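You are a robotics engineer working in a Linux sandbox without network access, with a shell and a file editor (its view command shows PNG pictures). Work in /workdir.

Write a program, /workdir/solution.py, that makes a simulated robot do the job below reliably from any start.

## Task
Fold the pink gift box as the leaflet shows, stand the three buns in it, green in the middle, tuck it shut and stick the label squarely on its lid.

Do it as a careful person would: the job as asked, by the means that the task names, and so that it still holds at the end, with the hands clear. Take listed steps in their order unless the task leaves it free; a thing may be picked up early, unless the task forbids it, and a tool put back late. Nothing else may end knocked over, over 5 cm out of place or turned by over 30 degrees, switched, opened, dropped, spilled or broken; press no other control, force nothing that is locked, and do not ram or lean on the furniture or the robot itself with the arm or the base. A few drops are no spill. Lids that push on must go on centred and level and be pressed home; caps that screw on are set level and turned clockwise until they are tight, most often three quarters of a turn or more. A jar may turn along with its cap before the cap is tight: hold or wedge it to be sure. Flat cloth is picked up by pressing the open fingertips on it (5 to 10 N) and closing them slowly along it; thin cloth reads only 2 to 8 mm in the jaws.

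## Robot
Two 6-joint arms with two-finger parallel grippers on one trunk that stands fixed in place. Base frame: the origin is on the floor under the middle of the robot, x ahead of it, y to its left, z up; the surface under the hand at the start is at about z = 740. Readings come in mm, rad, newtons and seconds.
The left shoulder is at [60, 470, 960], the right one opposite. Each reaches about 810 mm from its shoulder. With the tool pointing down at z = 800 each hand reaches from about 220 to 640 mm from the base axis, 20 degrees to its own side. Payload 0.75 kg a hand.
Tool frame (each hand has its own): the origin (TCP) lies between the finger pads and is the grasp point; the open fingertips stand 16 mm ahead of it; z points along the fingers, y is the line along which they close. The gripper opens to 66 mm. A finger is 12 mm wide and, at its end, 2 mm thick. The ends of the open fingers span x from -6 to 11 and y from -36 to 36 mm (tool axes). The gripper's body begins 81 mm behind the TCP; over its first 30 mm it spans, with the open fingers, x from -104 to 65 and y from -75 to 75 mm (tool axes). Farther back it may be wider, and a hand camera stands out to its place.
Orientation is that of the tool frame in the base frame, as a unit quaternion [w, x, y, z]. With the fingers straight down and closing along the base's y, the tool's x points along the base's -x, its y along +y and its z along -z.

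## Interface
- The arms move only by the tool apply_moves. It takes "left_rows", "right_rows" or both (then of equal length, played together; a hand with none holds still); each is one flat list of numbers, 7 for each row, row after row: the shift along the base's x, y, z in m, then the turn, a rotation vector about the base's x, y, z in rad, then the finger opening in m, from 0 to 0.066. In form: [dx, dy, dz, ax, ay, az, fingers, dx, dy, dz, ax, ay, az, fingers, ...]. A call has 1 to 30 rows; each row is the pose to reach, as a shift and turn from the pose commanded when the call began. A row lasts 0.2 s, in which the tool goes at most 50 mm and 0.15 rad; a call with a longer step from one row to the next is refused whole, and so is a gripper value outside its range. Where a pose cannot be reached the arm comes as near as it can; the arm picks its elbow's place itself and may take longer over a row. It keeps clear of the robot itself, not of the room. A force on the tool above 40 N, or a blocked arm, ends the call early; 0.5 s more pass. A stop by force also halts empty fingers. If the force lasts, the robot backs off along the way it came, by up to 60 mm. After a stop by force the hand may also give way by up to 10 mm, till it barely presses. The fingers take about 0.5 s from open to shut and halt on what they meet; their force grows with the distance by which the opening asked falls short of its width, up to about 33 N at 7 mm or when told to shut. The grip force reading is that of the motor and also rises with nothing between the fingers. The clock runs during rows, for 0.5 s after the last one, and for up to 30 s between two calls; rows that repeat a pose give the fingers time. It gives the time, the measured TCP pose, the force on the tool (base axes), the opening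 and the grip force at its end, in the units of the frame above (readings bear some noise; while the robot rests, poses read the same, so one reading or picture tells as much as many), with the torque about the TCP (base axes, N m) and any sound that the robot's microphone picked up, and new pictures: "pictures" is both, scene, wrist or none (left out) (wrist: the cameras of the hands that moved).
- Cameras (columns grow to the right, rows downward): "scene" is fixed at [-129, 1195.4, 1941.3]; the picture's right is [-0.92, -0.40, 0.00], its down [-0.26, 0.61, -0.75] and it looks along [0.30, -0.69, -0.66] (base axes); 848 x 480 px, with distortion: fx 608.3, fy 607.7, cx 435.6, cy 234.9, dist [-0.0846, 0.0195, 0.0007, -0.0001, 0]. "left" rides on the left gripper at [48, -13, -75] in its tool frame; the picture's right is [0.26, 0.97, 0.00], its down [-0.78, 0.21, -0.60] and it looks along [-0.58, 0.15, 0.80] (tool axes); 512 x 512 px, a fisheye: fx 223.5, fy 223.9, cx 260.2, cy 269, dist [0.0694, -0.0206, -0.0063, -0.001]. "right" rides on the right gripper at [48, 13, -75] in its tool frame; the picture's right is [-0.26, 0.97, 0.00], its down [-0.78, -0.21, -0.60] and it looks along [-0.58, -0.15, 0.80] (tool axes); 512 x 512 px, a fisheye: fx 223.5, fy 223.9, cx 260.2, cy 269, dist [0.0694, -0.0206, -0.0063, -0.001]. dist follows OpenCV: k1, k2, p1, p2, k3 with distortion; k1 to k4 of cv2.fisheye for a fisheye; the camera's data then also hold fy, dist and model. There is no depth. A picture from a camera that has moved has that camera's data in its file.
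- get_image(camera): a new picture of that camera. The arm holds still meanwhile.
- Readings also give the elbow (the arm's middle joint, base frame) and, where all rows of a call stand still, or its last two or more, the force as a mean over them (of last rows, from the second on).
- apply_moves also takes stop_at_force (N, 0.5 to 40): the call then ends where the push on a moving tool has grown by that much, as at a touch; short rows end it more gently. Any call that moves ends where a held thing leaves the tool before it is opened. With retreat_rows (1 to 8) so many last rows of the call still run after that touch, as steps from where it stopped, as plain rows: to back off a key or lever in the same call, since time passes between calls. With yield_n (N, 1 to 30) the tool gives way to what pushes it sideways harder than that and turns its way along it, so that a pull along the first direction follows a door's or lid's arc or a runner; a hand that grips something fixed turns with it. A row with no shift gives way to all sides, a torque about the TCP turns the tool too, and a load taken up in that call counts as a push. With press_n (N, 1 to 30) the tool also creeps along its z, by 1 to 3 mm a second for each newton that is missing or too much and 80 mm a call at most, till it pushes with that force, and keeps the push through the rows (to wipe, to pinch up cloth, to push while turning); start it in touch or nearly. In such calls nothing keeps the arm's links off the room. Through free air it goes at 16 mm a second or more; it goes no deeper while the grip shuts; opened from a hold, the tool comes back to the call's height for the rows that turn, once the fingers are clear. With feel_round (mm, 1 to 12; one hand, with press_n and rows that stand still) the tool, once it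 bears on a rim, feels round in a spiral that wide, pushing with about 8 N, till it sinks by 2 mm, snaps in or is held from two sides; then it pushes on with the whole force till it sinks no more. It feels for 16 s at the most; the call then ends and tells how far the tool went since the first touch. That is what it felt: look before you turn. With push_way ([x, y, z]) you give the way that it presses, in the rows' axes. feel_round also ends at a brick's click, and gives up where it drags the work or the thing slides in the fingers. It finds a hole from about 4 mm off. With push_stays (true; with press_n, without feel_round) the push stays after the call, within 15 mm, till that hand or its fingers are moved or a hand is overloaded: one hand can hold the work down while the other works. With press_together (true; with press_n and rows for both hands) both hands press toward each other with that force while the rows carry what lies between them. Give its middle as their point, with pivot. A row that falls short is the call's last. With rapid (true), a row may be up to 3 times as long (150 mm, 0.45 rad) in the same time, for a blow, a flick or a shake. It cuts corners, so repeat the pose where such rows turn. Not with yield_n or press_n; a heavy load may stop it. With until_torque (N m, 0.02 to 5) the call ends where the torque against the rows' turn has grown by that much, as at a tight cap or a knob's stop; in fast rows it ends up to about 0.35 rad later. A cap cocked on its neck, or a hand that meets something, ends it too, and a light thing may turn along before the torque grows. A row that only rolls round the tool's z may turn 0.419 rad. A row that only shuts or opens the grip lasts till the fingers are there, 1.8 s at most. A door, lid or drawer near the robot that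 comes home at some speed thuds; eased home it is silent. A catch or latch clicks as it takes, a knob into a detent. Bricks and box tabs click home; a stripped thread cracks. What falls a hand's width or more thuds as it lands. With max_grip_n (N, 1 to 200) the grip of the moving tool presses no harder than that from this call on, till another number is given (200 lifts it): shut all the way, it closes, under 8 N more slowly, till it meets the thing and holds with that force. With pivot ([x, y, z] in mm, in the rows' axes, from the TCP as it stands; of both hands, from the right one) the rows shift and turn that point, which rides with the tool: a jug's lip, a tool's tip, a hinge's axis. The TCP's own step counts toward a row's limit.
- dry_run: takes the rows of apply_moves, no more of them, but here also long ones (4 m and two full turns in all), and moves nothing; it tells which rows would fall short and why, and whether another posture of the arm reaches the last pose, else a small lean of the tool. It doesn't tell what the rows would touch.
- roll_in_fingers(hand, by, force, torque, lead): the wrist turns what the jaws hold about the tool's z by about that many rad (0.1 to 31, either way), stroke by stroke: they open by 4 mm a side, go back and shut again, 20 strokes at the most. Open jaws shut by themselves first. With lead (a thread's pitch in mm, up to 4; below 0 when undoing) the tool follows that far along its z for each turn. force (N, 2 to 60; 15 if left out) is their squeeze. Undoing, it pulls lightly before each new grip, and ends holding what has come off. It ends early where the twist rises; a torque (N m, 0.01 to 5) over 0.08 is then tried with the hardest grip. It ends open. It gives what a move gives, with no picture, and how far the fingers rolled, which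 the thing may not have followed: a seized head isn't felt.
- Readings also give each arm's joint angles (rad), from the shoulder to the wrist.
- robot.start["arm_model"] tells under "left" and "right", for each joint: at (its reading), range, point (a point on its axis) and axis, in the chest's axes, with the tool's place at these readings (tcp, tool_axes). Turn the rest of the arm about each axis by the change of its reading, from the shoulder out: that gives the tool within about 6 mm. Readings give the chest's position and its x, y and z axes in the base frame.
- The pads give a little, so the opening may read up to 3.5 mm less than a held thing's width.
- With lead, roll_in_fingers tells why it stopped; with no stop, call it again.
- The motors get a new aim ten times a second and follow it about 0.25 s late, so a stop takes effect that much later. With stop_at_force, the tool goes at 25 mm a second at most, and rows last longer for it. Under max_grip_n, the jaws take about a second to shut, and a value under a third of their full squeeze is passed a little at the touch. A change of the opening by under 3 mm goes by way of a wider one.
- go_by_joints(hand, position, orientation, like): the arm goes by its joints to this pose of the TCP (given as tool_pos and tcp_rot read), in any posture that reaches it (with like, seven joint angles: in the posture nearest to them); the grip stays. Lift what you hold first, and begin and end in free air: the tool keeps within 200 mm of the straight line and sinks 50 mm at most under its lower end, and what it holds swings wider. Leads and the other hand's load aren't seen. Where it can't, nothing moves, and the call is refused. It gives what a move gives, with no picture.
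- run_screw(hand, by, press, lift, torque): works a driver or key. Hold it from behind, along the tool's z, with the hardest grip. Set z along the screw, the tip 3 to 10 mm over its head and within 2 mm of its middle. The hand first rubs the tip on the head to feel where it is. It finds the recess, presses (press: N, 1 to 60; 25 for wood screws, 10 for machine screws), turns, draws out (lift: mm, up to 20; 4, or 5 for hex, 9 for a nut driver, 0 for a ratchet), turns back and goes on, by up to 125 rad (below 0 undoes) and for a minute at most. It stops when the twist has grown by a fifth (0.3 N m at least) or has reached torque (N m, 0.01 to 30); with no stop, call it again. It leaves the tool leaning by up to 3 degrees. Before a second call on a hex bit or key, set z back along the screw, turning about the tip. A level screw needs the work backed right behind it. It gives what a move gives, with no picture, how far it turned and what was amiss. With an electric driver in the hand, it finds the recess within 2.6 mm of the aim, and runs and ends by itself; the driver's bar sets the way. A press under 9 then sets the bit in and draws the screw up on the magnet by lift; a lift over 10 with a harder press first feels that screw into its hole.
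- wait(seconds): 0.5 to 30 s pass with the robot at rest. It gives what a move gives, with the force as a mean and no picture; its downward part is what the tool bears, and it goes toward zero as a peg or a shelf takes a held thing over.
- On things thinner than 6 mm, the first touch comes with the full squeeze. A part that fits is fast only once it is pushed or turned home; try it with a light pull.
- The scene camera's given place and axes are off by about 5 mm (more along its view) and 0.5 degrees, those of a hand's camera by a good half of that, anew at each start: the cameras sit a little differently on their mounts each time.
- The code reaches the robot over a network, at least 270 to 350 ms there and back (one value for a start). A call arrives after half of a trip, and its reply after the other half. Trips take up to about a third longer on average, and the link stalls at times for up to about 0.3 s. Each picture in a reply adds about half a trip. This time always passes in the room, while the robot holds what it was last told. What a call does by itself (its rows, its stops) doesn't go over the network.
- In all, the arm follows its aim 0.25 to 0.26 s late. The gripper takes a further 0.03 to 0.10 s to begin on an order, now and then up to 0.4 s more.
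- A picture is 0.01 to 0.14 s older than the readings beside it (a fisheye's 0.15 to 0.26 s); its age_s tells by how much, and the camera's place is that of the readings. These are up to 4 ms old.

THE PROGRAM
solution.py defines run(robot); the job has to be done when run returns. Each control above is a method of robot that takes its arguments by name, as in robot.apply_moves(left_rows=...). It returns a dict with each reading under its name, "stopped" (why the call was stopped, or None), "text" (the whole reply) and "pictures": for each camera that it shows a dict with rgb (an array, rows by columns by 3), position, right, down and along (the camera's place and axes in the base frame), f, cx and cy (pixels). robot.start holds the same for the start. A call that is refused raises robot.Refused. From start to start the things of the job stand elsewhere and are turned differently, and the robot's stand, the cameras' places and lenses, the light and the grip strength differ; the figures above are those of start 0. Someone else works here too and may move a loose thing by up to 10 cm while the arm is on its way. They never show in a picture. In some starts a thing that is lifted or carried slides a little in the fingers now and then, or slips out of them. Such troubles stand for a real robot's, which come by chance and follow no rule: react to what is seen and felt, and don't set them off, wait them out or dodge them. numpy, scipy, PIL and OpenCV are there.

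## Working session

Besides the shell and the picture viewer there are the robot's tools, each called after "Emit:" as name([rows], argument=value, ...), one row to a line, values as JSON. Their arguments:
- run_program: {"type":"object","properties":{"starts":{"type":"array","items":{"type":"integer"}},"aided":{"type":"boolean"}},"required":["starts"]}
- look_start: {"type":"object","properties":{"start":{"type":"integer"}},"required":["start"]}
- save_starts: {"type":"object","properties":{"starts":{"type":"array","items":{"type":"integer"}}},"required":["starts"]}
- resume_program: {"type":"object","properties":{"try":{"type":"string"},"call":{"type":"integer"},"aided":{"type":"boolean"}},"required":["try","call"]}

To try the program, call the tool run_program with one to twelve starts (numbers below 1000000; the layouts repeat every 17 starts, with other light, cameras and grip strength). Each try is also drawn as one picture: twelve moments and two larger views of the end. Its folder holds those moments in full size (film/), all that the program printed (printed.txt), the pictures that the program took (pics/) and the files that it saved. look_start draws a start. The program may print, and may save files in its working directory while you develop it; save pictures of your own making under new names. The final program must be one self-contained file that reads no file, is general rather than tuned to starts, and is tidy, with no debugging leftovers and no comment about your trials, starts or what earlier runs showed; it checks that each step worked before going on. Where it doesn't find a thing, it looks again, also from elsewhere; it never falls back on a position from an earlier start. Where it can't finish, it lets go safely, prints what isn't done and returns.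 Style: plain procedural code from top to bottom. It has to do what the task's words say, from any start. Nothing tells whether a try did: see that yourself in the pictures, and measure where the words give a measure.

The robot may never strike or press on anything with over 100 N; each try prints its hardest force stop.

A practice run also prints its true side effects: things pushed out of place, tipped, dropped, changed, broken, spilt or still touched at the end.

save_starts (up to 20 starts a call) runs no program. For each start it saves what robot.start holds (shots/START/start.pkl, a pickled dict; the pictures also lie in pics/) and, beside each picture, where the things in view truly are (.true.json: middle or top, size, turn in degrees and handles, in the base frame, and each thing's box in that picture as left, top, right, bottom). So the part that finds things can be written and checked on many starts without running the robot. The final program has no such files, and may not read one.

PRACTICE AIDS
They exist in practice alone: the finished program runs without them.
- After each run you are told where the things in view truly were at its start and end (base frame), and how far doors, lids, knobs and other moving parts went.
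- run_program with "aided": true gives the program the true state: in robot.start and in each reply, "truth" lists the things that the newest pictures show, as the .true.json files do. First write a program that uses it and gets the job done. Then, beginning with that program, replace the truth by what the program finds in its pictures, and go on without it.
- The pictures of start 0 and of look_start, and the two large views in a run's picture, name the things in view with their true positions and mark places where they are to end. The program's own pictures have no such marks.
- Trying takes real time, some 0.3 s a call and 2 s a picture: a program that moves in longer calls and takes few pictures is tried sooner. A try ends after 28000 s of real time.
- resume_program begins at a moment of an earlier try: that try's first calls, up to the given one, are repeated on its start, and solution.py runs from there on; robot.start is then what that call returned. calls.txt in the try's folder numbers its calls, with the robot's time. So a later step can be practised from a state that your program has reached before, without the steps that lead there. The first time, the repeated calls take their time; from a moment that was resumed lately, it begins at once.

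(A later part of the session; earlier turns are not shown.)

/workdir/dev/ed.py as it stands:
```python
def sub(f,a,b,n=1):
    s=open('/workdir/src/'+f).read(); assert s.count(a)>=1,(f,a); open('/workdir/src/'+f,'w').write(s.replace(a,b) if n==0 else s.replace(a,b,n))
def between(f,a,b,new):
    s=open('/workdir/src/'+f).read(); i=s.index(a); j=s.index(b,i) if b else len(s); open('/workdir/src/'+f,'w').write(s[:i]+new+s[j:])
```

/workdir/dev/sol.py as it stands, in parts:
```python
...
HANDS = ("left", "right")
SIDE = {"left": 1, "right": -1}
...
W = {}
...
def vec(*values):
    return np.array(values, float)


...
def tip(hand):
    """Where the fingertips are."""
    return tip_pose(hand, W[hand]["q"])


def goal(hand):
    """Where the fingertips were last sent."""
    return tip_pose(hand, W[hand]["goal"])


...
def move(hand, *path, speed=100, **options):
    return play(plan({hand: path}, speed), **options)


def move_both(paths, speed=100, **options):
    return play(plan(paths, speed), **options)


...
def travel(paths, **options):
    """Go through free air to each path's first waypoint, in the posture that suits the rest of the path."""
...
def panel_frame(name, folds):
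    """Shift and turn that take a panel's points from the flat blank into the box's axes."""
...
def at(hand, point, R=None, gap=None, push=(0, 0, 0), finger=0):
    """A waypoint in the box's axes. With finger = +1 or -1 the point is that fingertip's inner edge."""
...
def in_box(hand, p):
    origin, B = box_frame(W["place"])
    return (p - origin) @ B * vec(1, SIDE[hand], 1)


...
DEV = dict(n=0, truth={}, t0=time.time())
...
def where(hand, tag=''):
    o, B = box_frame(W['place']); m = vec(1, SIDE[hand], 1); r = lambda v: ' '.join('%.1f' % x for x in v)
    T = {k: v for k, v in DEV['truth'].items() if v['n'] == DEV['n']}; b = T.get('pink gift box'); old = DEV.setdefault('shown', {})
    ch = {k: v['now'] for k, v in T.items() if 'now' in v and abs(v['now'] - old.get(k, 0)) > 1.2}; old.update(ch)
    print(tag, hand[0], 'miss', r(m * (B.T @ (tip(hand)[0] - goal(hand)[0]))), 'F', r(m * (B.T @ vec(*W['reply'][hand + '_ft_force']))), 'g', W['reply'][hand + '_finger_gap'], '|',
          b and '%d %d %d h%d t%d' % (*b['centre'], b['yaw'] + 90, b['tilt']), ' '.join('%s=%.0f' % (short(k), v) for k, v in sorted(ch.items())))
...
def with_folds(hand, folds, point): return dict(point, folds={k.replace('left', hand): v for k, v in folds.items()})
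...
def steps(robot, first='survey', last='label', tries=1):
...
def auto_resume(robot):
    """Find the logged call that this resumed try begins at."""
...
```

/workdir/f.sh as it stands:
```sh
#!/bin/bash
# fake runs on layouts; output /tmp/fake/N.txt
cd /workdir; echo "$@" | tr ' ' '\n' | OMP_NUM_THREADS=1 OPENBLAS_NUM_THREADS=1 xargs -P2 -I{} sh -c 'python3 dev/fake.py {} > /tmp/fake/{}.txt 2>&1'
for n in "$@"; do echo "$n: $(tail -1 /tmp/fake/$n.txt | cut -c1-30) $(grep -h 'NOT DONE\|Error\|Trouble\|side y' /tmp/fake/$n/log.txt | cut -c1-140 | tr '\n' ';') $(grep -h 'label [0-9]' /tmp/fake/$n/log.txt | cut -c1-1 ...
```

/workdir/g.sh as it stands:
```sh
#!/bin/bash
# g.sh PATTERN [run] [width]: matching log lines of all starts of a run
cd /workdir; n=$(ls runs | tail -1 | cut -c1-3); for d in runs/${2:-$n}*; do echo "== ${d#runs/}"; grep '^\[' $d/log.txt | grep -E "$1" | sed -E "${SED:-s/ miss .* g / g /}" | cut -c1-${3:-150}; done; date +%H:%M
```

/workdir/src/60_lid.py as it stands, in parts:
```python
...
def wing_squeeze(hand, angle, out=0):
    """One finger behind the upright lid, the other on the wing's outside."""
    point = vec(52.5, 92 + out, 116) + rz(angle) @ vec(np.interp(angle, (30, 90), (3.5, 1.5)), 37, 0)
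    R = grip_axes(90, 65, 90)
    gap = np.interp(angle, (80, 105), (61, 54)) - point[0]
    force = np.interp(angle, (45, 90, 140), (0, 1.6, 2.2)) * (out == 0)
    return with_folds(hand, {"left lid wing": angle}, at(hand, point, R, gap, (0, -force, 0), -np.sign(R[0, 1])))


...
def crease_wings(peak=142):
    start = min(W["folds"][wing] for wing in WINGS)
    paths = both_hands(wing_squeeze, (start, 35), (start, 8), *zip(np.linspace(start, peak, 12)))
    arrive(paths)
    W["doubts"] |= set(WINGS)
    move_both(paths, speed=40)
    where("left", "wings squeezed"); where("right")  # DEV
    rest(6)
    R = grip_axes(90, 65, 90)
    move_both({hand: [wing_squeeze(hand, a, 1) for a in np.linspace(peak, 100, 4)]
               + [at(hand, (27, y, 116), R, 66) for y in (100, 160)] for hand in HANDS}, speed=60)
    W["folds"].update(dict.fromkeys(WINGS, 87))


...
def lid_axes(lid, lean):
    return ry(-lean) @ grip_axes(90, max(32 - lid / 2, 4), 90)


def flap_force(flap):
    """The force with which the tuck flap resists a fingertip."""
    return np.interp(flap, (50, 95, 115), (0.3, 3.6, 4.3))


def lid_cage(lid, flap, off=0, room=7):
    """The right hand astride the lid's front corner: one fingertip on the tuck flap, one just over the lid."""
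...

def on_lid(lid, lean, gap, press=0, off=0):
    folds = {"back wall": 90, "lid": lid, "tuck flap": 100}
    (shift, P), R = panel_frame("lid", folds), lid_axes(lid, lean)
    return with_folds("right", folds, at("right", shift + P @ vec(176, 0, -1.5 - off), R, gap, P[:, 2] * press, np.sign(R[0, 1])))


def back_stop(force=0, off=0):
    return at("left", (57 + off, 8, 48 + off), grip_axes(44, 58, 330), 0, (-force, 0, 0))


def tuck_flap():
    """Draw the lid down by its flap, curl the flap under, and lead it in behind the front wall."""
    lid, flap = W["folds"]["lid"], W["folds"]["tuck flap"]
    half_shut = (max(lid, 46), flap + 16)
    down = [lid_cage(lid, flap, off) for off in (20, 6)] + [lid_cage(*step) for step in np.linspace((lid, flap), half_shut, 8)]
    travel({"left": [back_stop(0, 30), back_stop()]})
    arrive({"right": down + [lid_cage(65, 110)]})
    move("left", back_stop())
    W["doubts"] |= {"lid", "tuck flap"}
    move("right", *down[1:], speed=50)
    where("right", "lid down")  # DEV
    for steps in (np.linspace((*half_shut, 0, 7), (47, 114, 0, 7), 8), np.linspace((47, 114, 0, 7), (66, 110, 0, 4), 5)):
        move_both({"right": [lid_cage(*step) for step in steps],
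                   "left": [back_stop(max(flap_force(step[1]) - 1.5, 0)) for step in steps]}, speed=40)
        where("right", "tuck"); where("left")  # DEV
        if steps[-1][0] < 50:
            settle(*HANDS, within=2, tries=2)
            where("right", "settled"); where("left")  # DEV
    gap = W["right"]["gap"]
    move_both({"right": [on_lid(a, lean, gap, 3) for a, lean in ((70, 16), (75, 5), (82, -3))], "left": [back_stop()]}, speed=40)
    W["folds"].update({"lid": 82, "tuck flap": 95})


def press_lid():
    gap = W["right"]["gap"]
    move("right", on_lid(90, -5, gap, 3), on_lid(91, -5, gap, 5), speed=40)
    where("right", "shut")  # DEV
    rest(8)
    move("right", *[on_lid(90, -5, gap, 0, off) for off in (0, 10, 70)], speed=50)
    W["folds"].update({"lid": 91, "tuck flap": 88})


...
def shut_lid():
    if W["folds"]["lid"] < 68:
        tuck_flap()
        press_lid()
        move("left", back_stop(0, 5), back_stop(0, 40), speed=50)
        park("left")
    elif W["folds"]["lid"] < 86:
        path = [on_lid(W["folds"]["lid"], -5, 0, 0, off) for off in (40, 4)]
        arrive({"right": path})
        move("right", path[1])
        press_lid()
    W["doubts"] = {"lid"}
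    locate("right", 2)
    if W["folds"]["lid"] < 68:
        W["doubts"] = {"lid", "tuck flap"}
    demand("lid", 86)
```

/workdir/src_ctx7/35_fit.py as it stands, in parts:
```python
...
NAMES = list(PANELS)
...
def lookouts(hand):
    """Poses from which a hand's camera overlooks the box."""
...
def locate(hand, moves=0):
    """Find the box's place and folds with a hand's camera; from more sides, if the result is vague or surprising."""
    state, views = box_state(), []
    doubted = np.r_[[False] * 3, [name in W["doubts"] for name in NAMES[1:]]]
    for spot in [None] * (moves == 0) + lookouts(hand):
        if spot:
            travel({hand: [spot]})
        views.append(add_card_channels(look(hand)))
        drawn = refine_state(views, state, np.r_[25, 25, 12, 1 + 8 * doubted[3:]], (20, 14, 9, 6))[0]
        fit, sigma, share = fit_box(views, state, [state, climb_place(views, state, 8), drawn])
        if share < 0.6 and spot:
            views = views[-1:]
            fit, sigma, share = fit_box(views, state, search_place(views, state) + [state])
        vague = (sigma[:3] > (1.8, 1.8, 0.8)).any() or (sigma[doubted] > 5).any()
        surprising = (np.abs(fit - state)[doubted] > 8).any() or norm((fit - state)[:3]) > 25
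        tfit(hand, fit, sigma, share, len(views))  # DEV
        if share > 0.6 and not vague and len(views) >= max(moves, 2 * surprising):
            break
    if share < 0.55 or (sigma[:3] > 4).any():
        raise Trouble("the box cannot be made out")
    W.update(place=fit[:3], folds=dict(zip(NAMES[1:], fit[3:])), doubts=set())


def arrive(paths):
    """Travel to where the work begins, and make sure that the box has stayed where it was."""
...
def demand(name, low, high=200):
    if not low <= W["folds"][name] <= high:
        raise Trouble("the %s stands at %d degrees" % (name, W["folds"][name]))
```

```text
truly, at the start (base frame, mm): pink gift box middle [329.0, -10.0, 741.0], turned -91.0 degrees; purple cased bun middle [317.0, 340.0, 759.0], turned -96.0 degrees; green cased bun middle [407.0, 286.0, 759.0], turned -58.0 degrees; purple cased bun middle [541.0, 355.0, 759.0], turned 31.0 degrees; order label middle [541.0, -348.0, 815.0], turned -105.0 degrees; pink gift box right outer wall middle [327.0, -142.0, 741.0], turned to -0.0 degrees (shut 90.0, open 0.0); pink gift box back wall middle [410.0, -12.0, 741.0], turned to -0.0 degrees (shut 90.0, open 0.0); pink gift box right back ear middle [406.0, -134.0, 741.0], turned to 0.0 degrees (shut 90.0, open 0.0); pink gift box right wall top middle [326.0, -175.0, 741.0], turned to -0.0 degrees (shut 90.0, open 0.0); pink gift box front wall middle [249.0, -8.0, 741.0], turned to 0.0 degrees (shut 90.0, open 0.0); pink gift box right front ear middle [248.0, -131.0, 741.0], turned to -0.0 degrees (shut 90.0, open 0.0); pink gift box right inner wall middle [325.0, -206.0, 741.0], turned to -0.0 degrees (shut 90.0, open 0.0); pink gift box right lid wing middle [487.0, -126.0, 741.0], turned to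 0.0 degrees (shut 90.0, open 0.0); pink gift box lid middle [489.0, -13.0, 741.0], turned to -0.0 degrees (shut 90.0, open 0.0); pink gift box left back ear middle [411.0, 111.0, 741.0], turned to 0.0 degrees (shut 90.0, open 0.0); pink gift box left outer wall middle [332.0, 123.0, 741.0], turned to -0.0 degrees (shut 90.0, open 0.0)
truly, at the end (base frame, mm): pink gift box middle [275.0, -10.0, 741.0], turned -104.0 degrees; purple cased bun middle [268.0, 57.0, 762.0], turned -106.0 degrees; green cased bun middle [252.0, -5.0, 762.0], turned -67.0 degrees; purple cased bun middle [238.0, -64.0, 762.0], turned 40.0 degrees; order label middle [541.0, -348.0, 815.0], turned -105.0 degrees; pink gift box right lid wing middle [284.0, -124.0, 849.0], turned to 37.7 degrees (shut 90.0, open 0.0); pink gift box right wall top middle [251.0, -107.0, 800.0], turned to 82.1 degrees (shut 90.0, open 0.0); pink gift box left lid wing middle [324.0, 75.0, 849.0], turned to 85.4 degrees (shut 90.0, open 0.0); pink gift box right outer wall middle [250.0, -110.0, 771.0], turned to 89.6 degrees (shut 90.0, open 0.0); pink gift box right inner wall middle [252.0, -103.0, 772.0], turned to 97.1 degrees (shut 90.0, open 0.0); pink gift box left wall top middle [299.0, 88.0, 800.0], turned to 89.5 degrees (shut 90.0, open 0.0); pink gift box left front ear middle [271.0, 94.0, 769.0], turned to 89.4 degrees (shut 90.0, open 0.0); pink gift box left outer wall middle [299.0, 91.0, 771.0], turned to 89.5 degrees (shut 90.0, open 0.0); pink gift box tuck flap middle [310.0, -18.0, 922.0], turned to 23.3 degrees (shut 90.0, open 0.0); label feeder middle [587.0, -360.0, 777.0], turned -105.0 degrees; pink gift box left inner wall middle [298.0, 84.0, 771.0], turned to 89.8 degrees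 (shut 90.0, open 0.0)
truly, parts that move: pink gift box right outer wall turns from 90 (shut) to 0 (open) degrees: -0 at the start, -0.2 to 92.2 on the way, 89.6 at the end; pink gift box back wall turns from 90 (shut) to 0 (open) degrees: -0 at the start, -0.1 to 143.4 on the way, 90.9 at the end; pink gift box right back ear turns from 90 (shut) to 0 (open) degrees: 0 at the start, -4.5 to 134.2 on the way, 89.5 at the end; pink gift box right wall top turns from 90 (shut) to 0 (open) degrees: -0 at the start, -0 to 97.2 on the way, 82.1 at the end; pink gift box front wall turns from 90 (shut) to 0 (open) degrees: 0 at the start, 0 to 149.1 on the way, 91 at the end; pink gift box right front ear turns from 90 (shut) to 0 (open) degrees: -0 at the start, -30.2 to 141.5 on the way, 89.5 at the end; pink gift box right inner wall turns from 90 (shut) to 0 (open) degrees: -0 at the start, -0.1 to 107 on the way, 97.1 at the end; pink gift box right lid wing turns from 90 (shut) to 0 (open) degrees: 0 at the start, 0 to 151 on the way, 37.7 at the end
NOT DONE tuck

start 14: the program ran to its end; ended at 1259 s after 520 calls; force stops 0; side effects: none; picture: runs/063_start14/film.png
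truly, at the start (base frame, mm): pink gift box middle [381.0, -13.0, 741.0], turned -84.0 degrees; purple cased bun middle [249.0, 345.0, 759.0], turned -76.0 degrees; green cased bun middle [286.0, 241.0, 759.0], turned -73.0 degrees; purple cased bun middle [504.0, 379.0, 759.0], turned -22.0 degrees; order label middle [528.0, -334.0, 815.0], turned -82.0 degrees; pink gift box front wall middle [302.0, -21.0, 741.0], turned to 0.0 degrees (shut 90.0, open 0.0); pink gift box right front ear middle [316.0, -143.0, 741.0], turned to -0.0 degrees (shut 90.0, open 0.0); pink gift box right outer wall middle [396.0, -144.0, 741.0], turned to -0.0 degrees (shut 90.0, open 0.0); pink gift box back wall middle [461.0, -4.0, 741.0], turned to -0.0 degrees (shut 90.0, open 0.0); pink gift box right wall top middle [400.0, -176.0, 741.0], turned to -0.0 degrees (shut 90.0, open 0.0); pink gift box right back ear middle [473.0, -125.0, 741.0], turned to 0.0 degrees (shut 90.0, open 0.0); pink gift box left front ear middle [289.0, 100.0, 741.0], turned to -0.0 degrees (shut 90.0, open 0.0); pink gift box right inner wall middle [403.0, -208.0, 741.0], turned to -0.0 degrees (shut 90.0, open 0.0); pink gift box left outer wall middle [367.0, 119.0, 741.0], turned to -0.0 degrees (shut 90.0, open 0.0); pink gift box left inner wall middle [359.0, 183.0, 741.0], turned to -0.0 degrees (shut 90.0, open 0.0); pink gift box left wall top middle [363.0, 151.0, 741.0], turned to -0.0 degrees (shut 90.0, open 0.0)
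truly, at the end (base frame, mm): pink gift box middle [389.0, -113.0, 741.0], turned -66.0 degrees; purple cased bun middle [414.0, -167.0, 762.0], turned 72.0 degrees; green cased bun middle [392.0, -115.0, 762.0], turned -125.0 degrees; purple cased bun middle [373.0, -59.0, 762.0], turned 6.0 degrees; order label middle [528.0, -334.0, 815.0], turned -82.0 degrees; pink gift box right lid wing middle [454.0, -185.0, 850.0], turned to 89.8 degrees (shut 90.0, open 0.0); pink gift box right wall top middle [429.0, -205.0, 800.0], turned to 85.8 degrees (shut 90.0, open 0.0); pink gift box right front ear middle [400.0, -217.0, 771.0], turned to 89.4 degrees (shut 90.0, open 0.0); pink gift box right outer wall middle [430.0, -208.0, 771.0], turned to 89.5 degrees (shut 90.0, open 0.0); pink gift box right inner wall middle [427.0, -202.0, 772.0], turned to 93.4 degrees (shut 90.0, open 0.0); pink gift box tuck flap middle [420.0, -100.0, 917.0], turned to 47.3 degrees (shut 90.0, open 0.0); pink gift box front wall middle [339.0, -135.0, 770.0], turned to 85.4 degrees (shut 90.0, open 0.0); pink gift box lid middle [437.0, -92.0, 849.0], turned to 0.5 degrees (shut 90.0, open 0.0); label feeder middle [576.0, -327.0, 777.0], turned -82.0 degrees; pink gift box back wall middle [436.0, -92.0, 771.0], turned to 89.2 degrees (shut 90.0, open 0.0); pink gift box left lid wing middle [380.0, -14.0, 850.0], turned to 84.4 degrees (shut 90.0, open 0.0)
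truly, parts that move: pink gift box front wall turns from 90 (shut) to 0 (open) degrees: 0 at the start, 0 to 148 on the way, 85.4 at the end; pink gift box right front ear turns from 90 (shut) to 0 (open) degrees: -0 at the start, -27.7 to 138.2 on the way, 89.4 at the end; pink gift box right outer wall turns from 90 (shut) to 0 (open) degrees: -0 at the start, -0.3 to 92.8 on the way, 89.5 at the end; pink gift box back wall turns from 90 (shut) to 0 (open) degrees: -0 at the start, -0.1 to 143.4 on the way, 89.2 at the end; pink gift box right wall top turns from 90 (shut) to 0 (open) degrees: -0 at the start, -0 to 87 on the way, 85.8 at the end; pink gift box right back ear turns from 90 (shut) to 0 (open) degrees: 0 at the start, -4.3 to 134.7 on the way, 89.4 at the end; pink gift box left front ear turns from 90 (shut) to 0 (open) degrees: -0 at the start, -27.7 to 142.4 on the way, 89.4 at the end; pink gift box right inner wall turns from 90 (shut) to 0 (open) degrees: -0 at the start, -0 to 108.4 on the way, 93.4 at the end
NOT DONE tuck

start 15: the program ran to its end; ended at 1112 s after 454 calls; force stops 0; side effects: gift box front is still touched; picture: runs/063_start15/film.png
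truly, at the start (base frame, mm): pink gift box middle [316.0, 14.0, 741.0], turned -55.0 degrees; purple cased bun middle [288.0, 375.0, 759.0], turned -80.0 degrees; green cased bun middle [317.0, 277.0, 759.0], turned -20.0 degrees; purple cased bun middle [577.0, 263.0, 759.0], turned 27.0 degrees; order label middle [319.0, -397.0, 815.0], turned -125.0 degrees; pink gift box right outer wall middle [392.0, -94.0, 741.0], turned to -0.0 degrees (shut 90.0, open 0.0); pink gift box right front ear middle [322.0, -131.0, 741.0], turned to -0.0 degrees (shut 90.0, open 0.0); pink gift box right wall top middle [411.0, -120.0, 741.0], turned to -0.0 degrees (shut 90.0, open 0.0); pink gift box front wall middle [250.0, -32.0, 741.0], turned to 0.0 degrees (shut 90.0, open 0.0); pink gift box right back ear middle [451.0, -40.0, 741.0], turned to 0.0 degrees (shut 90.0, open 0.0); pink gift box right inner wall middle [429.0, -146.0, 741.0], turned to -0.0 degrees (shut 90.0, open 0.0); pink gift box back wall middle [381.0, 61.0, 741.0], turned to -0.0 degrees (shut 90.0, open 0.0); pink gift box left lid wing middle [380.0, 199.0, 741.0], turned to 0.0 degrees (shut 90.0, open 0.0); pink gift box left back ear middle [309.0, 160.0, 741.0], turned to 0.0 degrees (shut 90.0, open 0.0); pink gift box right lid wing middle [511.0, 14.0, 741.0], turned to 0.0 degrees (shut 90.0, open 0.0); pink gift box lid middle [446.0, 107.0, 741.0], turned to -0.0 degrees (shut 90.0, open 0.0)
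truly, at the end (base frame, mm): pink gift box middle [282.0, 9.0, 741.0], turned -130.0 degrees; purple cased bun middle [263.0, -48.0, 762.0], turned 150.0 degrees; green cased bun middle [300.0, -4.0, 762.0], turned -72.0 degrees; order label middle [319.0, -397.0, 815.0], turned -125.0 degrees; label feeder middle [358.0, -424.0, 777.0], turned -125.0 degrees; pink gift box right lid wing middle [231.0, -83.0, 843.0], turned to 56.4 degrees (shut 90.0, open 0.0); pink gift box left lid wing middle [356.0, 70.0, 843.0], turned to 84.3 degrees (shut 90.0, open 0.0); pink gift box left front ear middle [323.0, 106.0, 771.0], turned to 89.4 degrees (shut 90.0, open 0.0); pink gift box left wall top middle [347.0, 86.0, 800.0], turned to 84.8 degrees (shut 90.0, open 0.0); pink gift box left outer wall middle [349.0, 88.0, 771.0], turned to 89.5 degrees (shut 90.0, open 0.0); pink gift box left inner wall middle [345.0, 83.0, 772.0], turned to 94.5 degrees (shut 90.0, open 0.0); pink gift box right wall top middle [218.0, -68.0, 800.0], turned to 85.5 degrees (shut 90.0, open 0.0); pink gift box tuck flap middle [283.0, 9.0, 906.0], turned to 52.3 degrees (shut 90.0, open 0.0); pink gift box right outer wall middle [216.0, -70.0, 771.0], turned to 89.5 degrees (shut 90.0, open 0.0); pink gift box right inner wall middle [220.0, -65.0, 772.0], turned to 93.7 degrees (shut 90.0, open 0.0); pink gift box lid middle [311.0, -15.0, 848.0], turned to 13.9 degrees (shut 90.0, open 0.0)
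truly, parts that move: pink gift box right outer wall turns from 90 (shut) to 0 (open) degrees: -0 at the start, -0.6 to 93.1 on the way, 89.5 at the end; pink gift box right front ear turns from 90 (shut) to 0 (open) degrees: -0 at the start, -27.8 to 141.9 on the way, 89.4 at the end; pink gift box right wall top turns from 90 (shut) to 0 (open) degrees: -0 at the start, -0 to 97.5 on the way, 85.5 at the end; pink gift box front wall turns from 90 (shut) to 0 (open) degrees: 0 at the start, 0 to 148.5 on the way, 85.4 at the end; pink gift box right back ear turns from 90 (shut) to 0 (open) degrees: 0 at the start, -5.2 to 135.1 on the way, 89.4 at the end; pink gift box right inner wall turns from 90 (shut) to 0 (open) degrees: -0 at the start, -0.1 to 103 on the way, 93.7 at the end; pink gift box back wall turns from 90 (shut) to 0 (open) degrees: -0 at the start, -0 to 143.6 on the way, 91.2 at the end; pink gift box left lid wing turns from 90 (shut) to 0 (open) degrees: 0 at the start, -10.8 to 143.5 on the way, 84.3 at the end
NOT DONE tuck

start 16: the program ran to its end; ended at 1246 s after 501 calls; force stops 0; side effects: none; picture: runs/063_start16/film.png
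truly, at the start (base frame, mm): pink gift box middle [331.0, -31.0, 741.0], turned -71.0 degrees; purple cased bun middle [354.0, 236.0, 759.0], turned -57.0 degrees; green cased bun middle [393.0, 341.0, 759.0], turned -76.0 degrees; purple cased bun middle [631.0, 200.0, 759.0], turned 44.0 degrees; order label middle [357.0, -342.0, 815.0], turned -115.0 degrees; pink gift box right outer wall middle [373.0, -156.0, 741.0], turned to -0.0 degrees (shut 90.0, open 0.0); pink gift box right front ear middle [295.0, -172.0, 741.0], turned to -0.0 degrees (shut 90.0, open 0.0); pink gift box right wall top middle [383.0, -187.0, 741.0], turned to -0.0 degrees (shut 90.0, open 0.0); pink gift box left back ear middle [366.0, 110.0, 741.0], turned to 0.0 degrees (shut 90.0, open 0.0); pink gift box front wall middle [254.0, -56.0, 741.0], turned to 0.0 degrees (shut 90.0, open 0.0); pink gift box right back ear middle [445.0, -122.0, 741.0], turned to 0.0 degrees (shut 90.0, open 0.0); pink gift box left lid wing middle [446.0, 127.0, 741.0], turned to 0.0 degrees (shut 90.0, open 0.0); pink gift box left inner wall middle [268.0, 155.0, 741.0], turned to -0.0 degrees (shut 90.0, open 0.0); pink gift box right inner wall middle [393.0, -217.0, 741.0], turned to -0.0 degrees (shut 90.0, open 0.0); pink gift box left wall top middle [278.0, 125.0, 741.0], turned to -0.0 degrees (shut 90.0, open 0.0); pink gift box back wall middle [407.0, -5.0, 741.0], turned to -0.0 degrees (shut 90.0, open 0.0)
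truly, at the end (base frame, mm): pink gift box middle [326.0, -27.0, 741.0], turned -136.0 degrees; purple cased bun middle [300.0, -82.0, 762.0], turned 20.0 degrees; green cased bun middle [346.0, -40.0, 762.0], turned -136.0 degrees; order label middle [357.0, -342.0, 815.0], turned -115.0 degrees; label feeder middle [401.0, -362.0, 777.0], turned -115.0 degrees; pink gift box right lid wing middle [267.0, -115.0, 845.0], turned to 58.4 degrees (shut 90.0, open 0.0); pink gift box right wall top middle [253.0, -97.0, 800.0], turned to 89.5 degrees (shut 90.0, open 0.0); pink gift box lid middle [353.0, -56.0, 848.0], turned to 12.0 degrees (shut 90.0, open 0.0); pink gift box right outer wall middle [251.0, -99.0, 771.0], turned to 89.5 degrees (shut 90.0, open 0.0); pink gift box tuck flap middle [330.0, -32.0, 909.0], turned to 47.8 degrees (shut 90.0, open 0.0); pink gift box right inner wall middle [256.0, -94.0, 771.0], turned to 89.7 degrees (shut 90.0, open 0.0); pink gift box right front ear middle [232.0, -75.0, 770.0], turned to 89.4 degrees (shut 90.0, open 0.0); pink gift box back wall middle [361.0, -64.0, 771.0], turned to 90.8 degrees (shut 90.0, open 0.0); pink gift box left wall top middle [398.0, 42.0, 800.0], turned to 89.7 degrees (shut 90.0, open 0.0); pink gift box left lid wing middle [406.0, 24.0, 844.0], turned to 85.1 degrees (shut 90.0, open 0.0); pink gift box left outer wall middle [400.0, 44.0, 771.0], turned to 89.5 degrees (shut 90.0, open 0.0)
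truly, parts that move: pink gift box right outer wall turns from 90 (shut) to 0 (open) degrees: -0 at the start, -0.4 to 92.4 on the way, 89.5 at the end; pink gift box right front ear turns from 90 (shut) to 0 (open) degrees: -0 at the start, -33.1 to 142.7 on the way, 89.4 at the end; pink gift box right wall top turns from 90 (shut) to 0 (open) degrees: -0 at the start, -0.4 to 98.2 on the way, 89.5 at the end; pink gift box left back ear turns from 90 (shut) to 0 (open) degrees: 0 at the start, -20.5 to 144.8 on the way, 89.4 at the end; pink gift box front wall turns from 90 (shut) to 0 (open) degrees: 0 at the start, 0 to 149.8 on the way, 86.9 at the end; pink gift box right back ear turns from 90 (shut) to 0 (open) degrees: 0 at the start, -8.9 to 129.7 on the way, 89.4 at the end; pink gift box left lid wing turns from 90 (shut) to 0 (open) degrees: 0 at the start, -11 to 146.7 on the way, 85.1 at the end; pink gift box left inner wall turns from 90 (shut) to 0 (open) degrees: -0 at the start, -0.1 to 108.7 on the way, 89.6 at the end
NOT DONE tuck
```

```bash
cd /workdir && ./g.sh 'Trouble|stroked' 063 110 | cut -c1-110
```

```text
== 063_start10
[174] stroked r g 9.2 | 369 49 742 h2 t0 LBE=-2 RIW=93 RWT=87
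[272] Trouble: a bun is not between the fingers
[443] Trouble: the lid stands at 6 degrees
[453] Trouble: the left hand cannot work at [421. -44. 818.]
[463] Trouble: the left hand cannot work at [421. -44. 818.]
[473] Trouble: the left hand cannot work at [421. -44. 818.]
== 063_start11
[73] Trouble: only 2 of 3 buns are seen standing on the table
[95] Trouble: only 2 of 3 buns are seen standing on the table
[117] Trouble: only 2 of 3 buns are seen standing on the table
[139] Trouble: only 2 of 3 buns are seen standing on the table
== 063_start13
[413] Trouble: the lid stands at 3 degrees
[448] Trouble: the box cannot be made out
[460] Trouble: the box cannot be made out
[472] Trouble: the left hand cannot work at [365. -26. 818.]
== 063_start14
[159] stroked r g 9.0 | 368 46 742 h2 t0 RIW=97 RWT=83
[224] stroked l g 8.8 | 369 -40 741 h1 t0 LIW=96 LWT=84
[255] Trouble: a bun is no longer where it was
[408] Trouble: the left lid wing stands at 50 degrees
[435] Trouble: the left lid wing stands at 71 degrees
[460] Trouble: the left lid wing stands at 75 degrees
[483] Trouble: the left hand cannot work at [468. -73. 818.]
[493] Trouble: the left hand cannot work at [469. -74. 818.]
[503] Trouble: the left hand cannot work at [469. -74. 818.]
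[513] Trouble: the left hand cannot work at [468. -74. 818.]
== 063_start15
[240] stroked l g 9.0 | 377 -48 741 h0 t0 LIW=96 LWT=85
[417] Trouble: the box cannot be made out
[427] Trouble: the left hand cannot work at [351. -38. 818.]
[437] Trouble: the left hand cannot work at [353. -38. 818.]
[447] Trouble: the left hand cannot work at [352. -38. 818.]
== 063_start16
[33] Trouble: a bun is no longer where it was
[213] stroked r g 9.2 | 371 80 742 h1 t0 RIW=88 RWT=93
[464] Trouble: the box cannot be made out
[474] Trouble: the left hand cannot work at [391. -84. 818.]
[484] Trouble: the left hand cannot work at [392. -84. 818.]
[494] Trouble: the left hand cannot work at [391. -85. 818.]
== 063_start2
[414] Trouble: the box cannot be made out
[426] Trouble: the box cannot be made out
[438] Trouble: the box cannot be made out
[450] Trouble: the box cannot be made out
== 063_start3
[171] stroked r g 8.9 | 373 46 741 h1 t0 RIW=99 RWT=81
[416] Trouble: the box cannot be made out
[426] Trouble: the left hand cannot work at [367. -66. 818.]
[436] Trouble: the left hand cannot work at [366. -66. 818.]
[446] Trouble: the left hand cannot work at [367. -66. 818.]
== 063_start4
[409] Trouble: the box cannot be made out
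[419] Trouble: the left hand cannot work at [379. -78. 818.]
[429] Trouble: the left hand cannot work at [379. -77. 818.]
[439] Trouble: the left hand cannot work at [379. -78. 818.]
== 063_start5
[234] stroked l g 9.0 | 368 -49 742 h-1 t0 LIW=97 LWT=84
[292] Trouble: a bun has slipped from the fingers
[313] Trouble: a bun is no longer where it was
[334] Trouble: a bun is no longer where it was
[355] Trouble: a bun is no longer where it was
== 063_start7
[193] stroked r g 8.8 | 373 44 742 h1 t0 RIW=99 RWT=81
[418] Trouble: the lid stands at 9 degrees
[428] Trouble: the left hand cannot work at [392. -52. 818.]
[438] Trouble: the left hand cannot work at [393. -52. 818.]
[448] Trouble: the left hand cannot work at [392. -52. 818.]
== 063_start8
[136] Trouble: the back wall stands at 80 degrees
[473] Trouble: the lid stands at 2 degrees
[483] Trouble: the left hand cannot work at [390. -18. 818.]
[493] Trouble: the left hand cannot work at [391. -18. 818.]
[503] Trouble: the left hand cannot work at [390. -17. 818.]
08:03
```

```bash
cd /workdir && for s in 2 7; do grep '^\[' runs/063_start$s/log.txt | grep -A16 'MARK lid' | cut -c1-150; done
```

```text
[388] MARK lid call 388 t 956.2 real 1030
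[395] lid down r miss 0.4 1.1 1.4 F -5.4 2.9 2.2 g 60.7 | 357 -17 741 h17 t0 LLW=88 L=41 RLW=89 TF=68
[396] tuck r miss 11.6 6.9 3.1 F 3.1 -4.0 0.9 g 47.6 | 353 -19 741 h18 t0 LLW=85 L=25 TF=123
[396]  l miss -6.1 -0.9 2.2 F -0.3 3.6 1.0 g 0.0 | 353 -19 741 h18 t0 
[398] settled r miss 2.7 3.2 0.6 F 2.0 0.5 4.9 g 48.5 | 346 -18 741 h18 t0 L=27 TF=122
[398]  l miss -10.9 -1.6 -0.8 F 0.9 -1.1 0.1 g 0.0 | 346 -18 741 h18 t0 
[399] tuck r miss 4.9 1.5 7.9 F 1.1 2.8 10.1 g 52.2 | 345 -17 741 h18 t0 LLW=87 L=40 TF=118
[399]  l miss -10.7 -1.6 -0.7 F 0.2 -1.0 0.4 g 0.0 | 345 -17 741 h18 t0 
[400] apply_moves {'stopped': 'stopped in row 6 (right hand): the held thing left the tool; the commanded pose is now the measured one', 'stopped in r
[402] shut r miss -2.0 -4.3 5.6 F -3.4 0.5 14.5 g 51.3 | 293 -26 742 h17 t0 LLW=85 L=17 TF=138
[410] see r 1 q0.38 [ 359 -144  -38] err [ 19.7 -17.3   0.5] s2.4 L=13/11~4 TF=88/82~3
[412] see r 1 q0.51 [ 396 -203    7] err [-0.2 -1.8 -0.3] s1.6 L=13/14~2 TF=86/81~1
[414] see r 1 q0.54 [319 -56 -57] err [6.5 3.4 0.2] s5.5 L=19/18~4 TF=88/71~3
[414] Trouble: the box cannot be made out
[422] see l 1 q0.64 [311 -57 -58] err [-0.3 -0.3 -0. ] s1.7 L=8/17~4 TF=88/71~3
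[424] see l 1 q0.50 [312 -76 -45] err [  1.2 -19.1  12.7] s4.7 L=22/17~3 TF=88/71~3
[426] see l 1 q0.20 [ 331 -109   38] err [ 20.2 -50.8  95.4] s2.7 L=18/16~4 TF=88/76~3
[392] MARK lid call 392 t 946.4 real 955
[399] lid down r miss 0.4 0.5 0.8 F -5.6 4.8 2.6 g 62.2 | 351 3 741 h17 t0 LLW=87 L=40 RLW=88 TF=72
[400] tuck r miss 12.5 8.2 3.8 F 3.4 -5.4 1.3 g 45.6 | 349 1 741 h18 t0 L=27 TF=126
[400]  l miss -3.6 -2.6 1.4 F 2.0 -0.2 -0.2 g 0.0 | 349 1 741 h18 t0 
[402] settled r miss -2.1 -1.4 -1.9 F -1.6 2.5 2.6 g 50.8 | 326 1 741 h17 t0 L=20 TF=104
[402]  l miss -14.8 -4.2 2.1 F 0.3 1.8 -0.6 g 0.0 | 326 1 741 h17 t0 
[403] tuck r miss -1.2 -2.7 0.7 F 2.0 -0.9 4.8 g 51.4 | 315 -1 741 h16 t0 L=27 TF=68
[403]  l miss -14.8 -4.3 2.7 F -2.4 2.4 -1.5 g 0.0 | 315 -1 741 h16 t0 
[405] shut r miss -10.5 -12.9 8.7 F -0.3 1.5 18.1 g 51.0 | 273 -5 742 h19 t0 L=-1 TF=99
[407] apply_moves {'stopped': 'stopped in row 3 (right hand): the held thing left the tool; the commanded pose is now the measured one', 'stopped in r
[414] see r 1 q0.71 [347 -62 -14] err [-0.9 -0.8  0.1] s1.0 L=4/2~3 TF=88/53~3 RIW=90/97~0
[416] see r 1 q0.66 [366 -74  -3] err [ 0.8 -0.9  0.1] s0.7 L=16/4~4 TF=88/53~3 RLW=90/70~3 RIW=90/97~0
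[418] see r 1 q0.62 [320  -4 -39] err [-1.4 -1.5 -0. ] s0.9 L=10/8~3 TF=88/50~3 RIW=90/97~0
[418] Trouble: the lid stands at 9 degrees
[426] see l 1 q0.84 [320  -3 -40] err [-0.5 -1.  -0. ] s0.6 L=8/7~4 TF=56/52~4
[428] see l 2 q0.84 [320  -3 -40] err [-0.4 -0.7  0.1] s0.5 L=8/7~3 TF=53/52~3
[428] Trouble: the left hand cannot work at [392. -52. 818.]
```

```bash
cd /workdir && L(){ grep '^\[' runs/063_start$1/log.txt | awk -F'[][]' -v a=$2 -v b=$3 '$2>=a && $2<=b' | sed -E "s/np.float(32|64)//g; s/array//g; s/ +/ /g" | cut -c1-${4:-170}; }; declare -f L > dev/L.sh; L 5 280 313 | grep -v ' see '; echo; L 11 9 73 | uniq -f1; echo; L 14 386 410; L 10 262 275
```

```text
[281] boxed [('purple', ([ -2.8, -38.7, 2.9]), (0.8))]
[281] buns [('p', -2, -39, 22, 0), ('g', 141, 319, 19, 0), ('p', 352, 303, 19, 0)]
[287] bun at [574.9 388.2 740. ] [([1.9, 0.3, 0. ])]
[289] gripped l miss 2.4 -1.1 1.6 F -2.3 0.9 0.7 g 52.6 | 323 -8 741 h16 t0 
[291] apply_moves {'stopped': 'stopped in row 9 (left hand): the held thing left the tool; the commanded pose is now the measured one', 'stopped in row 9 (left hand)': 't
[292] Trouble: a bun has slipped from the fingers
[307] boxed [('purple', ([ -2.4, -40.3, 2.9]), (0.81))]
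[307] buns [('p', -2, -40, 22, 0), ('g', 141, 318, 19, 0), ('p', 220, 234, 27, 84)]
[309] buns [('purple', ([470.7, 281.1, 740. ])), ('green', ([368.3, 342.3, 740. ]))]
[313] bun at [470.7 281.1 740. ] []
[313] Trouble: a bun is no longer where it was

[10] label (([ 290.8, -323.4, 815.4]), -16.725)
[10] side y [372. 90. 0.]
[10] toff [-3.7 0.1 0.4]
[10] MARK survey call 10 t 41.8 real 57
[12] buns [('purple', ([423.3, 379.8, 740. ])), ('purple', ([315.7, 221.5, 740. ])), ('green', ([534.8, 208.6, 740. ]))]
[17] bun at [423.3 379.8 740. ] [([0.7, 0.9, 0. ])]
[19] gripped l miss 1.9 0.1 0.3 F -2.8 0.0 1.6 g 54.7 | 353 -25 741 h-26 t0 
[22] apply_moves {'stopped': 'stopped in row 1 (left hand): the held thing left the tool; the commanded pose is now the measured one', 'stopped in row 1 (left hand)': 'th
[27] down l miss 2.8 1.5 1.3 F -0.3 -0.4 3.9 g 30.7 | 353 -25 741 h-26 t0 
[31] buns [('purple', ([397.2, 417.3, 740. ])), ('purple', ([315.1, 223. , 740. ])), ('green', ([533.4, 210.4, 740. ]))]
[37] bun at [315.1 223. 740. ] [([ 1.5, -1. , 0. ])]
[39] gripped l miss 3.1 -0.2 -1.2 F -1.2 0.3 0.3 g 53.0 | 353 -25 741 h-26 t0 
[44] down l miss -1.7 0.5 -0.7 F -4.0 -0.2 6.9 g 53.0 | 353 -25 741 h-26 t0 
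[48] buns [('purple', ([398.5, 416.3, 740. ])), ('purple', ([316.5, 370.3, 740. ])), ('green', ([534.2, 209.7, 740. ]))]
[53] bun at [534.2 209.7 740. ] [([ 0.6, -0.7, 0. ])]
[55] gripped l miss 1.3 0.1 -0.2 F -3.1 1.1 2.2 g 53.8 | 353 -25 741 h-26 t0 
[59] down l miss 1.1 0.7 4.1 F -4.9 -1.2 6.0 g 46.8 | 353 -25 741 h-26 t0 
[63] buns [('purple', ([316.8, 370.1, 740. ])), ('purple', ([398.7, 416.4, 740. ]))]
[73] Trouble: only 2 of 3 buns are seen standing on the table

[389] see l 1 q0.85 [343 0 16] err [-0.6 -2.6 -0.2] s0.6 LLW=45/48~1
[393] see r 1 q0.81 [344 4 17] err [0.8 1.2 0.2] s0.6 RLW=47/48~2
[398] wings squeezed l miss -4.7 -0.8 3.0 F -1.8 4.3 0.8 g 25.7 | 345 -35 741 h20 t0 LLW=74 RLW=149 TF=48
[398] r miss -2.6 -8.4 1.8 F -3.7 2.1 1.0 g 23.3 | 345 -35 741 h20 t0 
[404] see l 1 q0.82 [356 -49 23] err [-0.8 -2. -0.7] s0.8 LLW=48/50~15 RLW=87/80~3
[406] see l 2 q0.86 [356 -48 23] err [-0.9 -1.8 -0.3] s0.7 LLW=51/50~4 RLW=87/80~3
[408] see r 1 q0.81 [356 -47 23] err [-1.1 -0. 0.2] s0.6 RLW=82/80~1
[408] Trouble: the left lid wing stands at 50 degrees
[267] bun at [528.7 387.6 740. ] [([1.7, 1.2, 0. ])]
[269] gripped l miss 0.0 0.0 -0.1 F -2.9 1.3 1.1 g 52.9 | 322 7 741 h16 t0 
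[270] apply_moves {'stopped': 'stopped in row 4 (left hand): the held thing left the tool; the commanded pose is now the measured one', 'stopped in row 4 (left hand)': 't
[271] apply_moves {'stopped': 'stopped in row 1 (left hand): the held thing left the tool; the commanded pose is now the measured one', 'stopped in row 1 (left hand)': 't
[272] Trouble: a bun is not between the fingers
```

```bash
cd /workdir && . dev/L.sh; L 14 420 484 | grep -A1 'squeezed' | grep -v '^--'; grep -h -A1 'wings squeezed' runs/063_*/log.txt | grep -v '^--' | sed -E 's/.*miss//' | paste - - | awk '{print $1,$2,$9,$11,$12,$14,$16,$17,$18,"|"}' | head -14 | tr '\n' ' '; L 14 380 388
```

```text
[423] wings squeezed l miss -2.0 -2.8 2.2 F -2.1 5.2 1.6 g 25.5 | 356 -65 741 h22 t0 LLW=121 RLW=152
[423] r miss -2.6 -6.7 1.2 F -3.8 2.1 2.2 g 25.1 | 356 -65 741 h22 t0 
[450] wings squeezed l miss -2.6 -0.9 4.7 F -1.0 4.8 1.4 g 26.0 | 367 -90 741 h24 t0 LLW=137 RLW=155
[450] r miss -2.3 -9.5 1.1 F -3.0 1.8 1.1 g 23.3 | 367 -90 741 h24 t0 
[475] wings squeezed l miss -2.8 -2.1 3.2 F -2.1 5.3 2.1 g 25.3 | 378 -105 741 h24 t0 LLW=145 L=-0 RLW=151
[475] r miss -2.6 -9.4 0.7 F -6.1 1.5 1.5 g 25.5 | 378 -105 741 h24 t0 
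-4.0 -2.7 25.4 332 4 h17 LLW=145 L=-0 RLW=152 | -5.1 -3.2 25.5 335 8 h15 LLW=146 RLW=151 TF=48 | -4.7 -0.8 25.7 345 -35 h20 LLW=74 RLW=149 TF=48 | -2.0 -2.8 25.5 356 -65 h22 LLW=121 RLW=152 -2.6 | -2.6 -0.9 26.0 367 -90 h24 LLW=137 RLW=155 -2.3 | -2.8 -2.1 25.3 378 -105 h24 LLW=145 L=-0 RLW=151 | -1.9 -0.8 25.6 343 -10 h15 LLW=143 RLW=151 TF=48 | -5.3 -3.2 24.1 340 -1 h17 LLW=147 RLW=151 TF=48 | -3.0 -1.6 25.8 347 -2 h16 LLW=144 RLW=149 TF=47 | -1.3 -1.8 26.1 332 10 h13 LLW=150 L=-0 RLW=146 | -3.9 -1.9 25.9 351 4 h16 LLW=145 RLW=148 TF=48 | -4.9 -2.3 25.3 344 3 h16 LLW=148 RLW=148 TF=48 | -2.9 -2.2 25.3 334 1 h14 LLW=142 L=0 RLW=152 | [382] wings pinched l miss 0.2 -0.7 0.7 F -0.3 2.4 1.0 g 1.8 | 337 3 741 h17 t0 BW=89 LLW=0 L=1 RLW=-0
[382] r miss 1.4 1.0 1.5 F -4.0 2.2 0.6 g 1.8 | 337 3 741 h17 t0 
[384] wings bent l miss -0.9 0.2 1.2 F -0.2 4.5 1.4 g 1.8 | 337 3 742 h17 t0 LLW=87 RLW=88
[384] r miss 1.0 -0.3 1.0 F -1.9 3.9 1.2 g 2.0 | 337 3 742 h17 t0 
```

```bash
cd /workdir && python3 - <<'E'
import sys; sys.path.insert(0,'dev')
from ed import *
sub('60_lid.py','np.interp(angle, (80, 105), (61, 54))','np.interp(angle, (95, 125), (66, 54))')
sub('60_lid.py','(0, 1.6, 2.2)) * (out == 0)','(0, 1.6, 2.2)) * (out <= 0)')
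sub('60_lid.py','*zip(np.linspace(start, peak, 12)))\n    arrive','*zip(np.linspace(start, peak, 12)), (peak, -6))\n    arrive')
between('60_lid.py','def flap_force','def on_lid','''def lid_cage(lid, flap, reach, more=0, off=0):
    """The right hand astride the lid's front corner: one fingertip on the tuck flap, one on the lid."""
    folds = {"back wall": 90, "lid": lid, "tuck flap": flap}
    R = lid_axes(lid, np.clip(lid + flap / 2 - 86, -6, 26))
    front = -np.sign(R[0, 1])
    (shift, P), L = panel_frame("tuck flap", folds), panel_frame("lid", folds)[1]
    point = shift + P @ vec(208.5 + reach, 0, -1.5)
    gap = ((point - vec(51.5, 0, 60)) @ L[:, 2] + 3) / max(front * R[:, 1] @ L[:, 2], 0.1)
    push = P[:, 2] * (max(flap - 52, 0) / 19 + more) + L[:, 2] * lid / 35
    return with_folds("right", folds, at("right", point - off * P[:, 2], R, np.clip(gap + max(40 - lid, 0), 0, 66), push * (off == 0), front))


''')
between('60_lid.py','def tuck_flap','def press_lid','''def tuck_flap():
    """Draw the lid down by its flap, curl the flap under, and lead it in behind the front wall."""
    def curl(steps, more, hold=0):
        move_both({"right": [lid_cage(*step, more) for step in steps],
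                   "left": [back_stop(max(step[1] - 75, 0) / 18 + more) for step in steps]}, speed=40, hold=hold)
        where("right", "curl"); where("left")  # DEV

    lid, flap = W["folds"]["lid"], W["folds"]["tuck flap"]
    start, half_shut, curled, tucked = (lid, flap, 29), (max(lid, 49), flap + 16, 34), (50, 112, 35), (67, 109, 33)
    down = [lid_cage(*start, 0, off) for off in (20, 6)] + [lid_cage(*step) for step in np.linspace(start, half_shut, 8)]
    travel({"left": [back_stop(0, 30), back_stop()]})
    arrive({"right": down + [lid_cage(*tucked)]})
    move("left", back_stop())
    where("left", "stop")  # DEV
    W["doubts"] |= {"lid", "tuck flap"}
    move("right", *down[1:], speed=50)
    where("right", "lid down")  # DEV
    curl(np.linspace(half_shut, curled, 8), 0)
    # The soft arms give way to the flap; they push harder until they are as close together as they should be.
    more = 0
    while more < 1.5 and sum(SIDE[hand] * (in_box(hand, tip(hand)[0]) - in_box(hand, goal(hand)[0]))[0] for hand in HANDS) > 1.5:
        more += 0.3
        curl([curled], more, 1)
    curl(np.linspace(curled, tucked, 5), more)
    gap = W["right"]["gap"]
    move_both({"right": [on_lid(a, lean, gap, 3) for a, lean in ((71, 16), (76, 5), (82, -3))], "left": [back_stop()]}, speed=40)


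''')
between('60_lid.py','''    W["doubts"] = {"lid"}
    locate("right", 2)''',None,'''    W["doubts"] = {"lid", "tuck flap"}
    locate("right")
    demand("lid", 86)
    W["folds"].update({"lid": 91, "tuck flap": 88})
''')
sub('60_lid.py','for off in (0, 10, 70)], speed=50)','for off in (0, 10, 40, 100)], speed=50)')
between('35_fit.py','    for spot in [None] * (moves == 0)','        views.append','''    for k in range(-(moves == 0), 3):
        spot = lookouts(hand)[k:k + 1]
        if spot:
            travel({hand: spot})
        elif views:
            break
''')
sub('35_fit.py','''        if share > 0.6 and not vague and''','''        if share > 0.55:
            W.update(place=fit[:3], folds=dict(zip(NAMES[1:], fit[3:])))
        if share > 0.6 and not vague and''')
sub('35_fit.py','''    W.update(place=fit[:3], folds=dict(zip(NAMES[1:], fit[3:])), doubts=set())''','''    W["doubts"] = set()''')
E
cat > dev/e35.py <<'E'
def dev(robot):
    auto_resume(robot)
    steps(robot,'tuck','label',2)
E
echo 063_start7 > dev/from.txt; ./b.sh all.py; ./f.sh 7; ./b.sh e35.py
```

```text
7: fake ok 316 calls 890 s [326.  [9] side y [372.  45.   0.]; [291] label 34 
```

Emit:
resume_program(try="063_start7", call=392, aided=true)

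```text
start 7: the program ran to its end; ended at 1106 s after 70 calls; force stops 0; side effects: none; picture: runs/064_start7/film.png
truly, at the start (base frame, mm): pink gift box middle [336.0, -39.0, 741.0], turned -68.0 degrees; purple cased bun middle [241.0, 274.0, 759.0], turned -85.0 degrees; green cased bun middle [509.0, 221.0, 759.0], turned -39.0 degrees; purple cased bun middle [488.0, 335.0, 759.0], turned 23.0 degrees; order label middle [320.0, -385.0, 815.0], turned -100.0 degrees; pink gift box left inner wall middle [262.0, 143.0, 741.0], turned to -0.0 degrees (shut 90.0, open 0.0); pink gift box left wall top middle [274.0, 114.0, 741.0], turned to -0.0 degrees (shut 90.0, open 0.0); pink gift box front wall middle [262.0, -69.0, 741.0], turned to 0.0 degrees (shut 90.0, open 0.0); pink gift box left back ear middle [363.0, 105.0, 741.0], turned to 0.0 degrees (shut 90.0, open 0.0); pink gift box left outer wall middle [286.0, 84.0, 741.0], turned to -0.0 degrees (shut 90.0, open 0.0); pink gift box left front ear middle [217.0, 45.0, 741.0], turned to -0.0 degrees (shut 90.0, open 0.0); pink gift box left lid wing middle [441.0, 126.0, 741.0], turned to 0.0 degrees (shut 90.0, open 0.0); pink gift box back wall middle [411.0, -8.0, 741.0], turned to -0.0 degrees (shut 90.0, open 0.0); pink gift box right front ear middle [309.0, -182.0, 741.0], turned to -0.0 degrees (shut 90.0, open 0.0); pink gift box right outer wall middle [386.0, -161.0, 741.0], turned to -0.0 degrees (shut 90.0, open 0.0); pink gift box right wall top middle [399.0, -191.0, 741.0], turned to -0.0 degrees (shut 90.0, open 0.0)
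truly, at the end (base frame, mm): order label middle [351.0, -38.0, 799.0], turned -73.0 degrees; label feeder middle [367.0, -393.0, 777.0], turned -100.0 degrees; pink gift box left wall top middle [304.0, 96.0, 799.0], turned to 91.2 degrees (shut 90.0, open 0.0); pink gift box right wall top middle [363.0, -96.0, 800.0], turned to 82.0 degrees (shut 90.0, open 0.0); pink gift box right front ear middle [333.0, -104.0, 771.0], turned to 89.4 degrees (shut 90.0, open 0.0); pink gift box left outer wall middle [303.0, 99.0, 771.0], turned to 89.5 degrees (shut 90.0, open 0.0); pink gift box right outer wall middle [364.0, -99.0, 771.0], turned to 89.6 degrees (shut 90.0, open 0.0); pink gift box left inner wall middle [306.0, 93.0, 771.0], turned to 88.1 degrees (shut 90.0, open 0.0); pink gift box right inner wall middle [362.0, -92.0, 772.0], turned to 97.2 degrees (shut 90.0, open 0.0); pink gift box right lid wing middle [361.0, -88.0, 776.0], turned to 89.0 degrees (shut 90.0, open 0.0); pink gift box left front ear middle [275.0, 87.0, 771.0], turned to 89.4 degrees (shut 90.0, open 0.0); pink gift box front wall middle [282.0, -15.0, 770.0], turned to 85.8 degrees (shut 90.0, open 0.0); pink gift box tuck flap middle [287.0, -14.0, 769.0], turned to 88.1 degrees (shut 90.0, open 0.0); pink gift box lid middle [334.0, 0.0, 797.0], turned to 91.3 degrees (shut 90.0, open 0.0); pink gift box back wall middle [382.0, 15.0, 771.0], turned to 91.3 degrees (shut 90.0, open 0.0)
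truly, parts that move: pink gift box left inner wall turns from 90 (shut) to 0 (open) degrees: -0 at the start, -0 to 107.8 on the way, 88.1 at the end; pink gift box left wall top turns from 90 (shut) to 0 (open) degrees: -0 at the start, -0 to 97.2 on the way, 91.2 at the end; pink gift box front wall turns from 90 (shut) to 0 (open) degrees: 0 at the start, 0 to 150 on the way, 85.8 at the end; pink gift box left back ear turns from 90 (shut) to 0 (open) degrees: 0 at the start, -15.4 to 143.3 on the way, 89.5 at the end; pink gift box left outer wall turns from 90 (shut) to 0 (open) degrees: -0 at the start, -0.1 to 90.4 on the way, 89.5 at the end; pink gift box left front ear turns from 90 (shut) to 0 (open) degrees: -0 at the start, -33.5 to 142.4 on the way, 89.4 at the end; pink gift box left lid wing turns from 90 (shut) to 0 (open) degrees: 0 at the start, -9.6 to 148.5 on the way, 88.9 at the end; pink gift box back wall turns from 90 (shut) to 0 (open) degrees: -0 at the start, -0.1 to 143.3 on the way, 91.3 at the end
```

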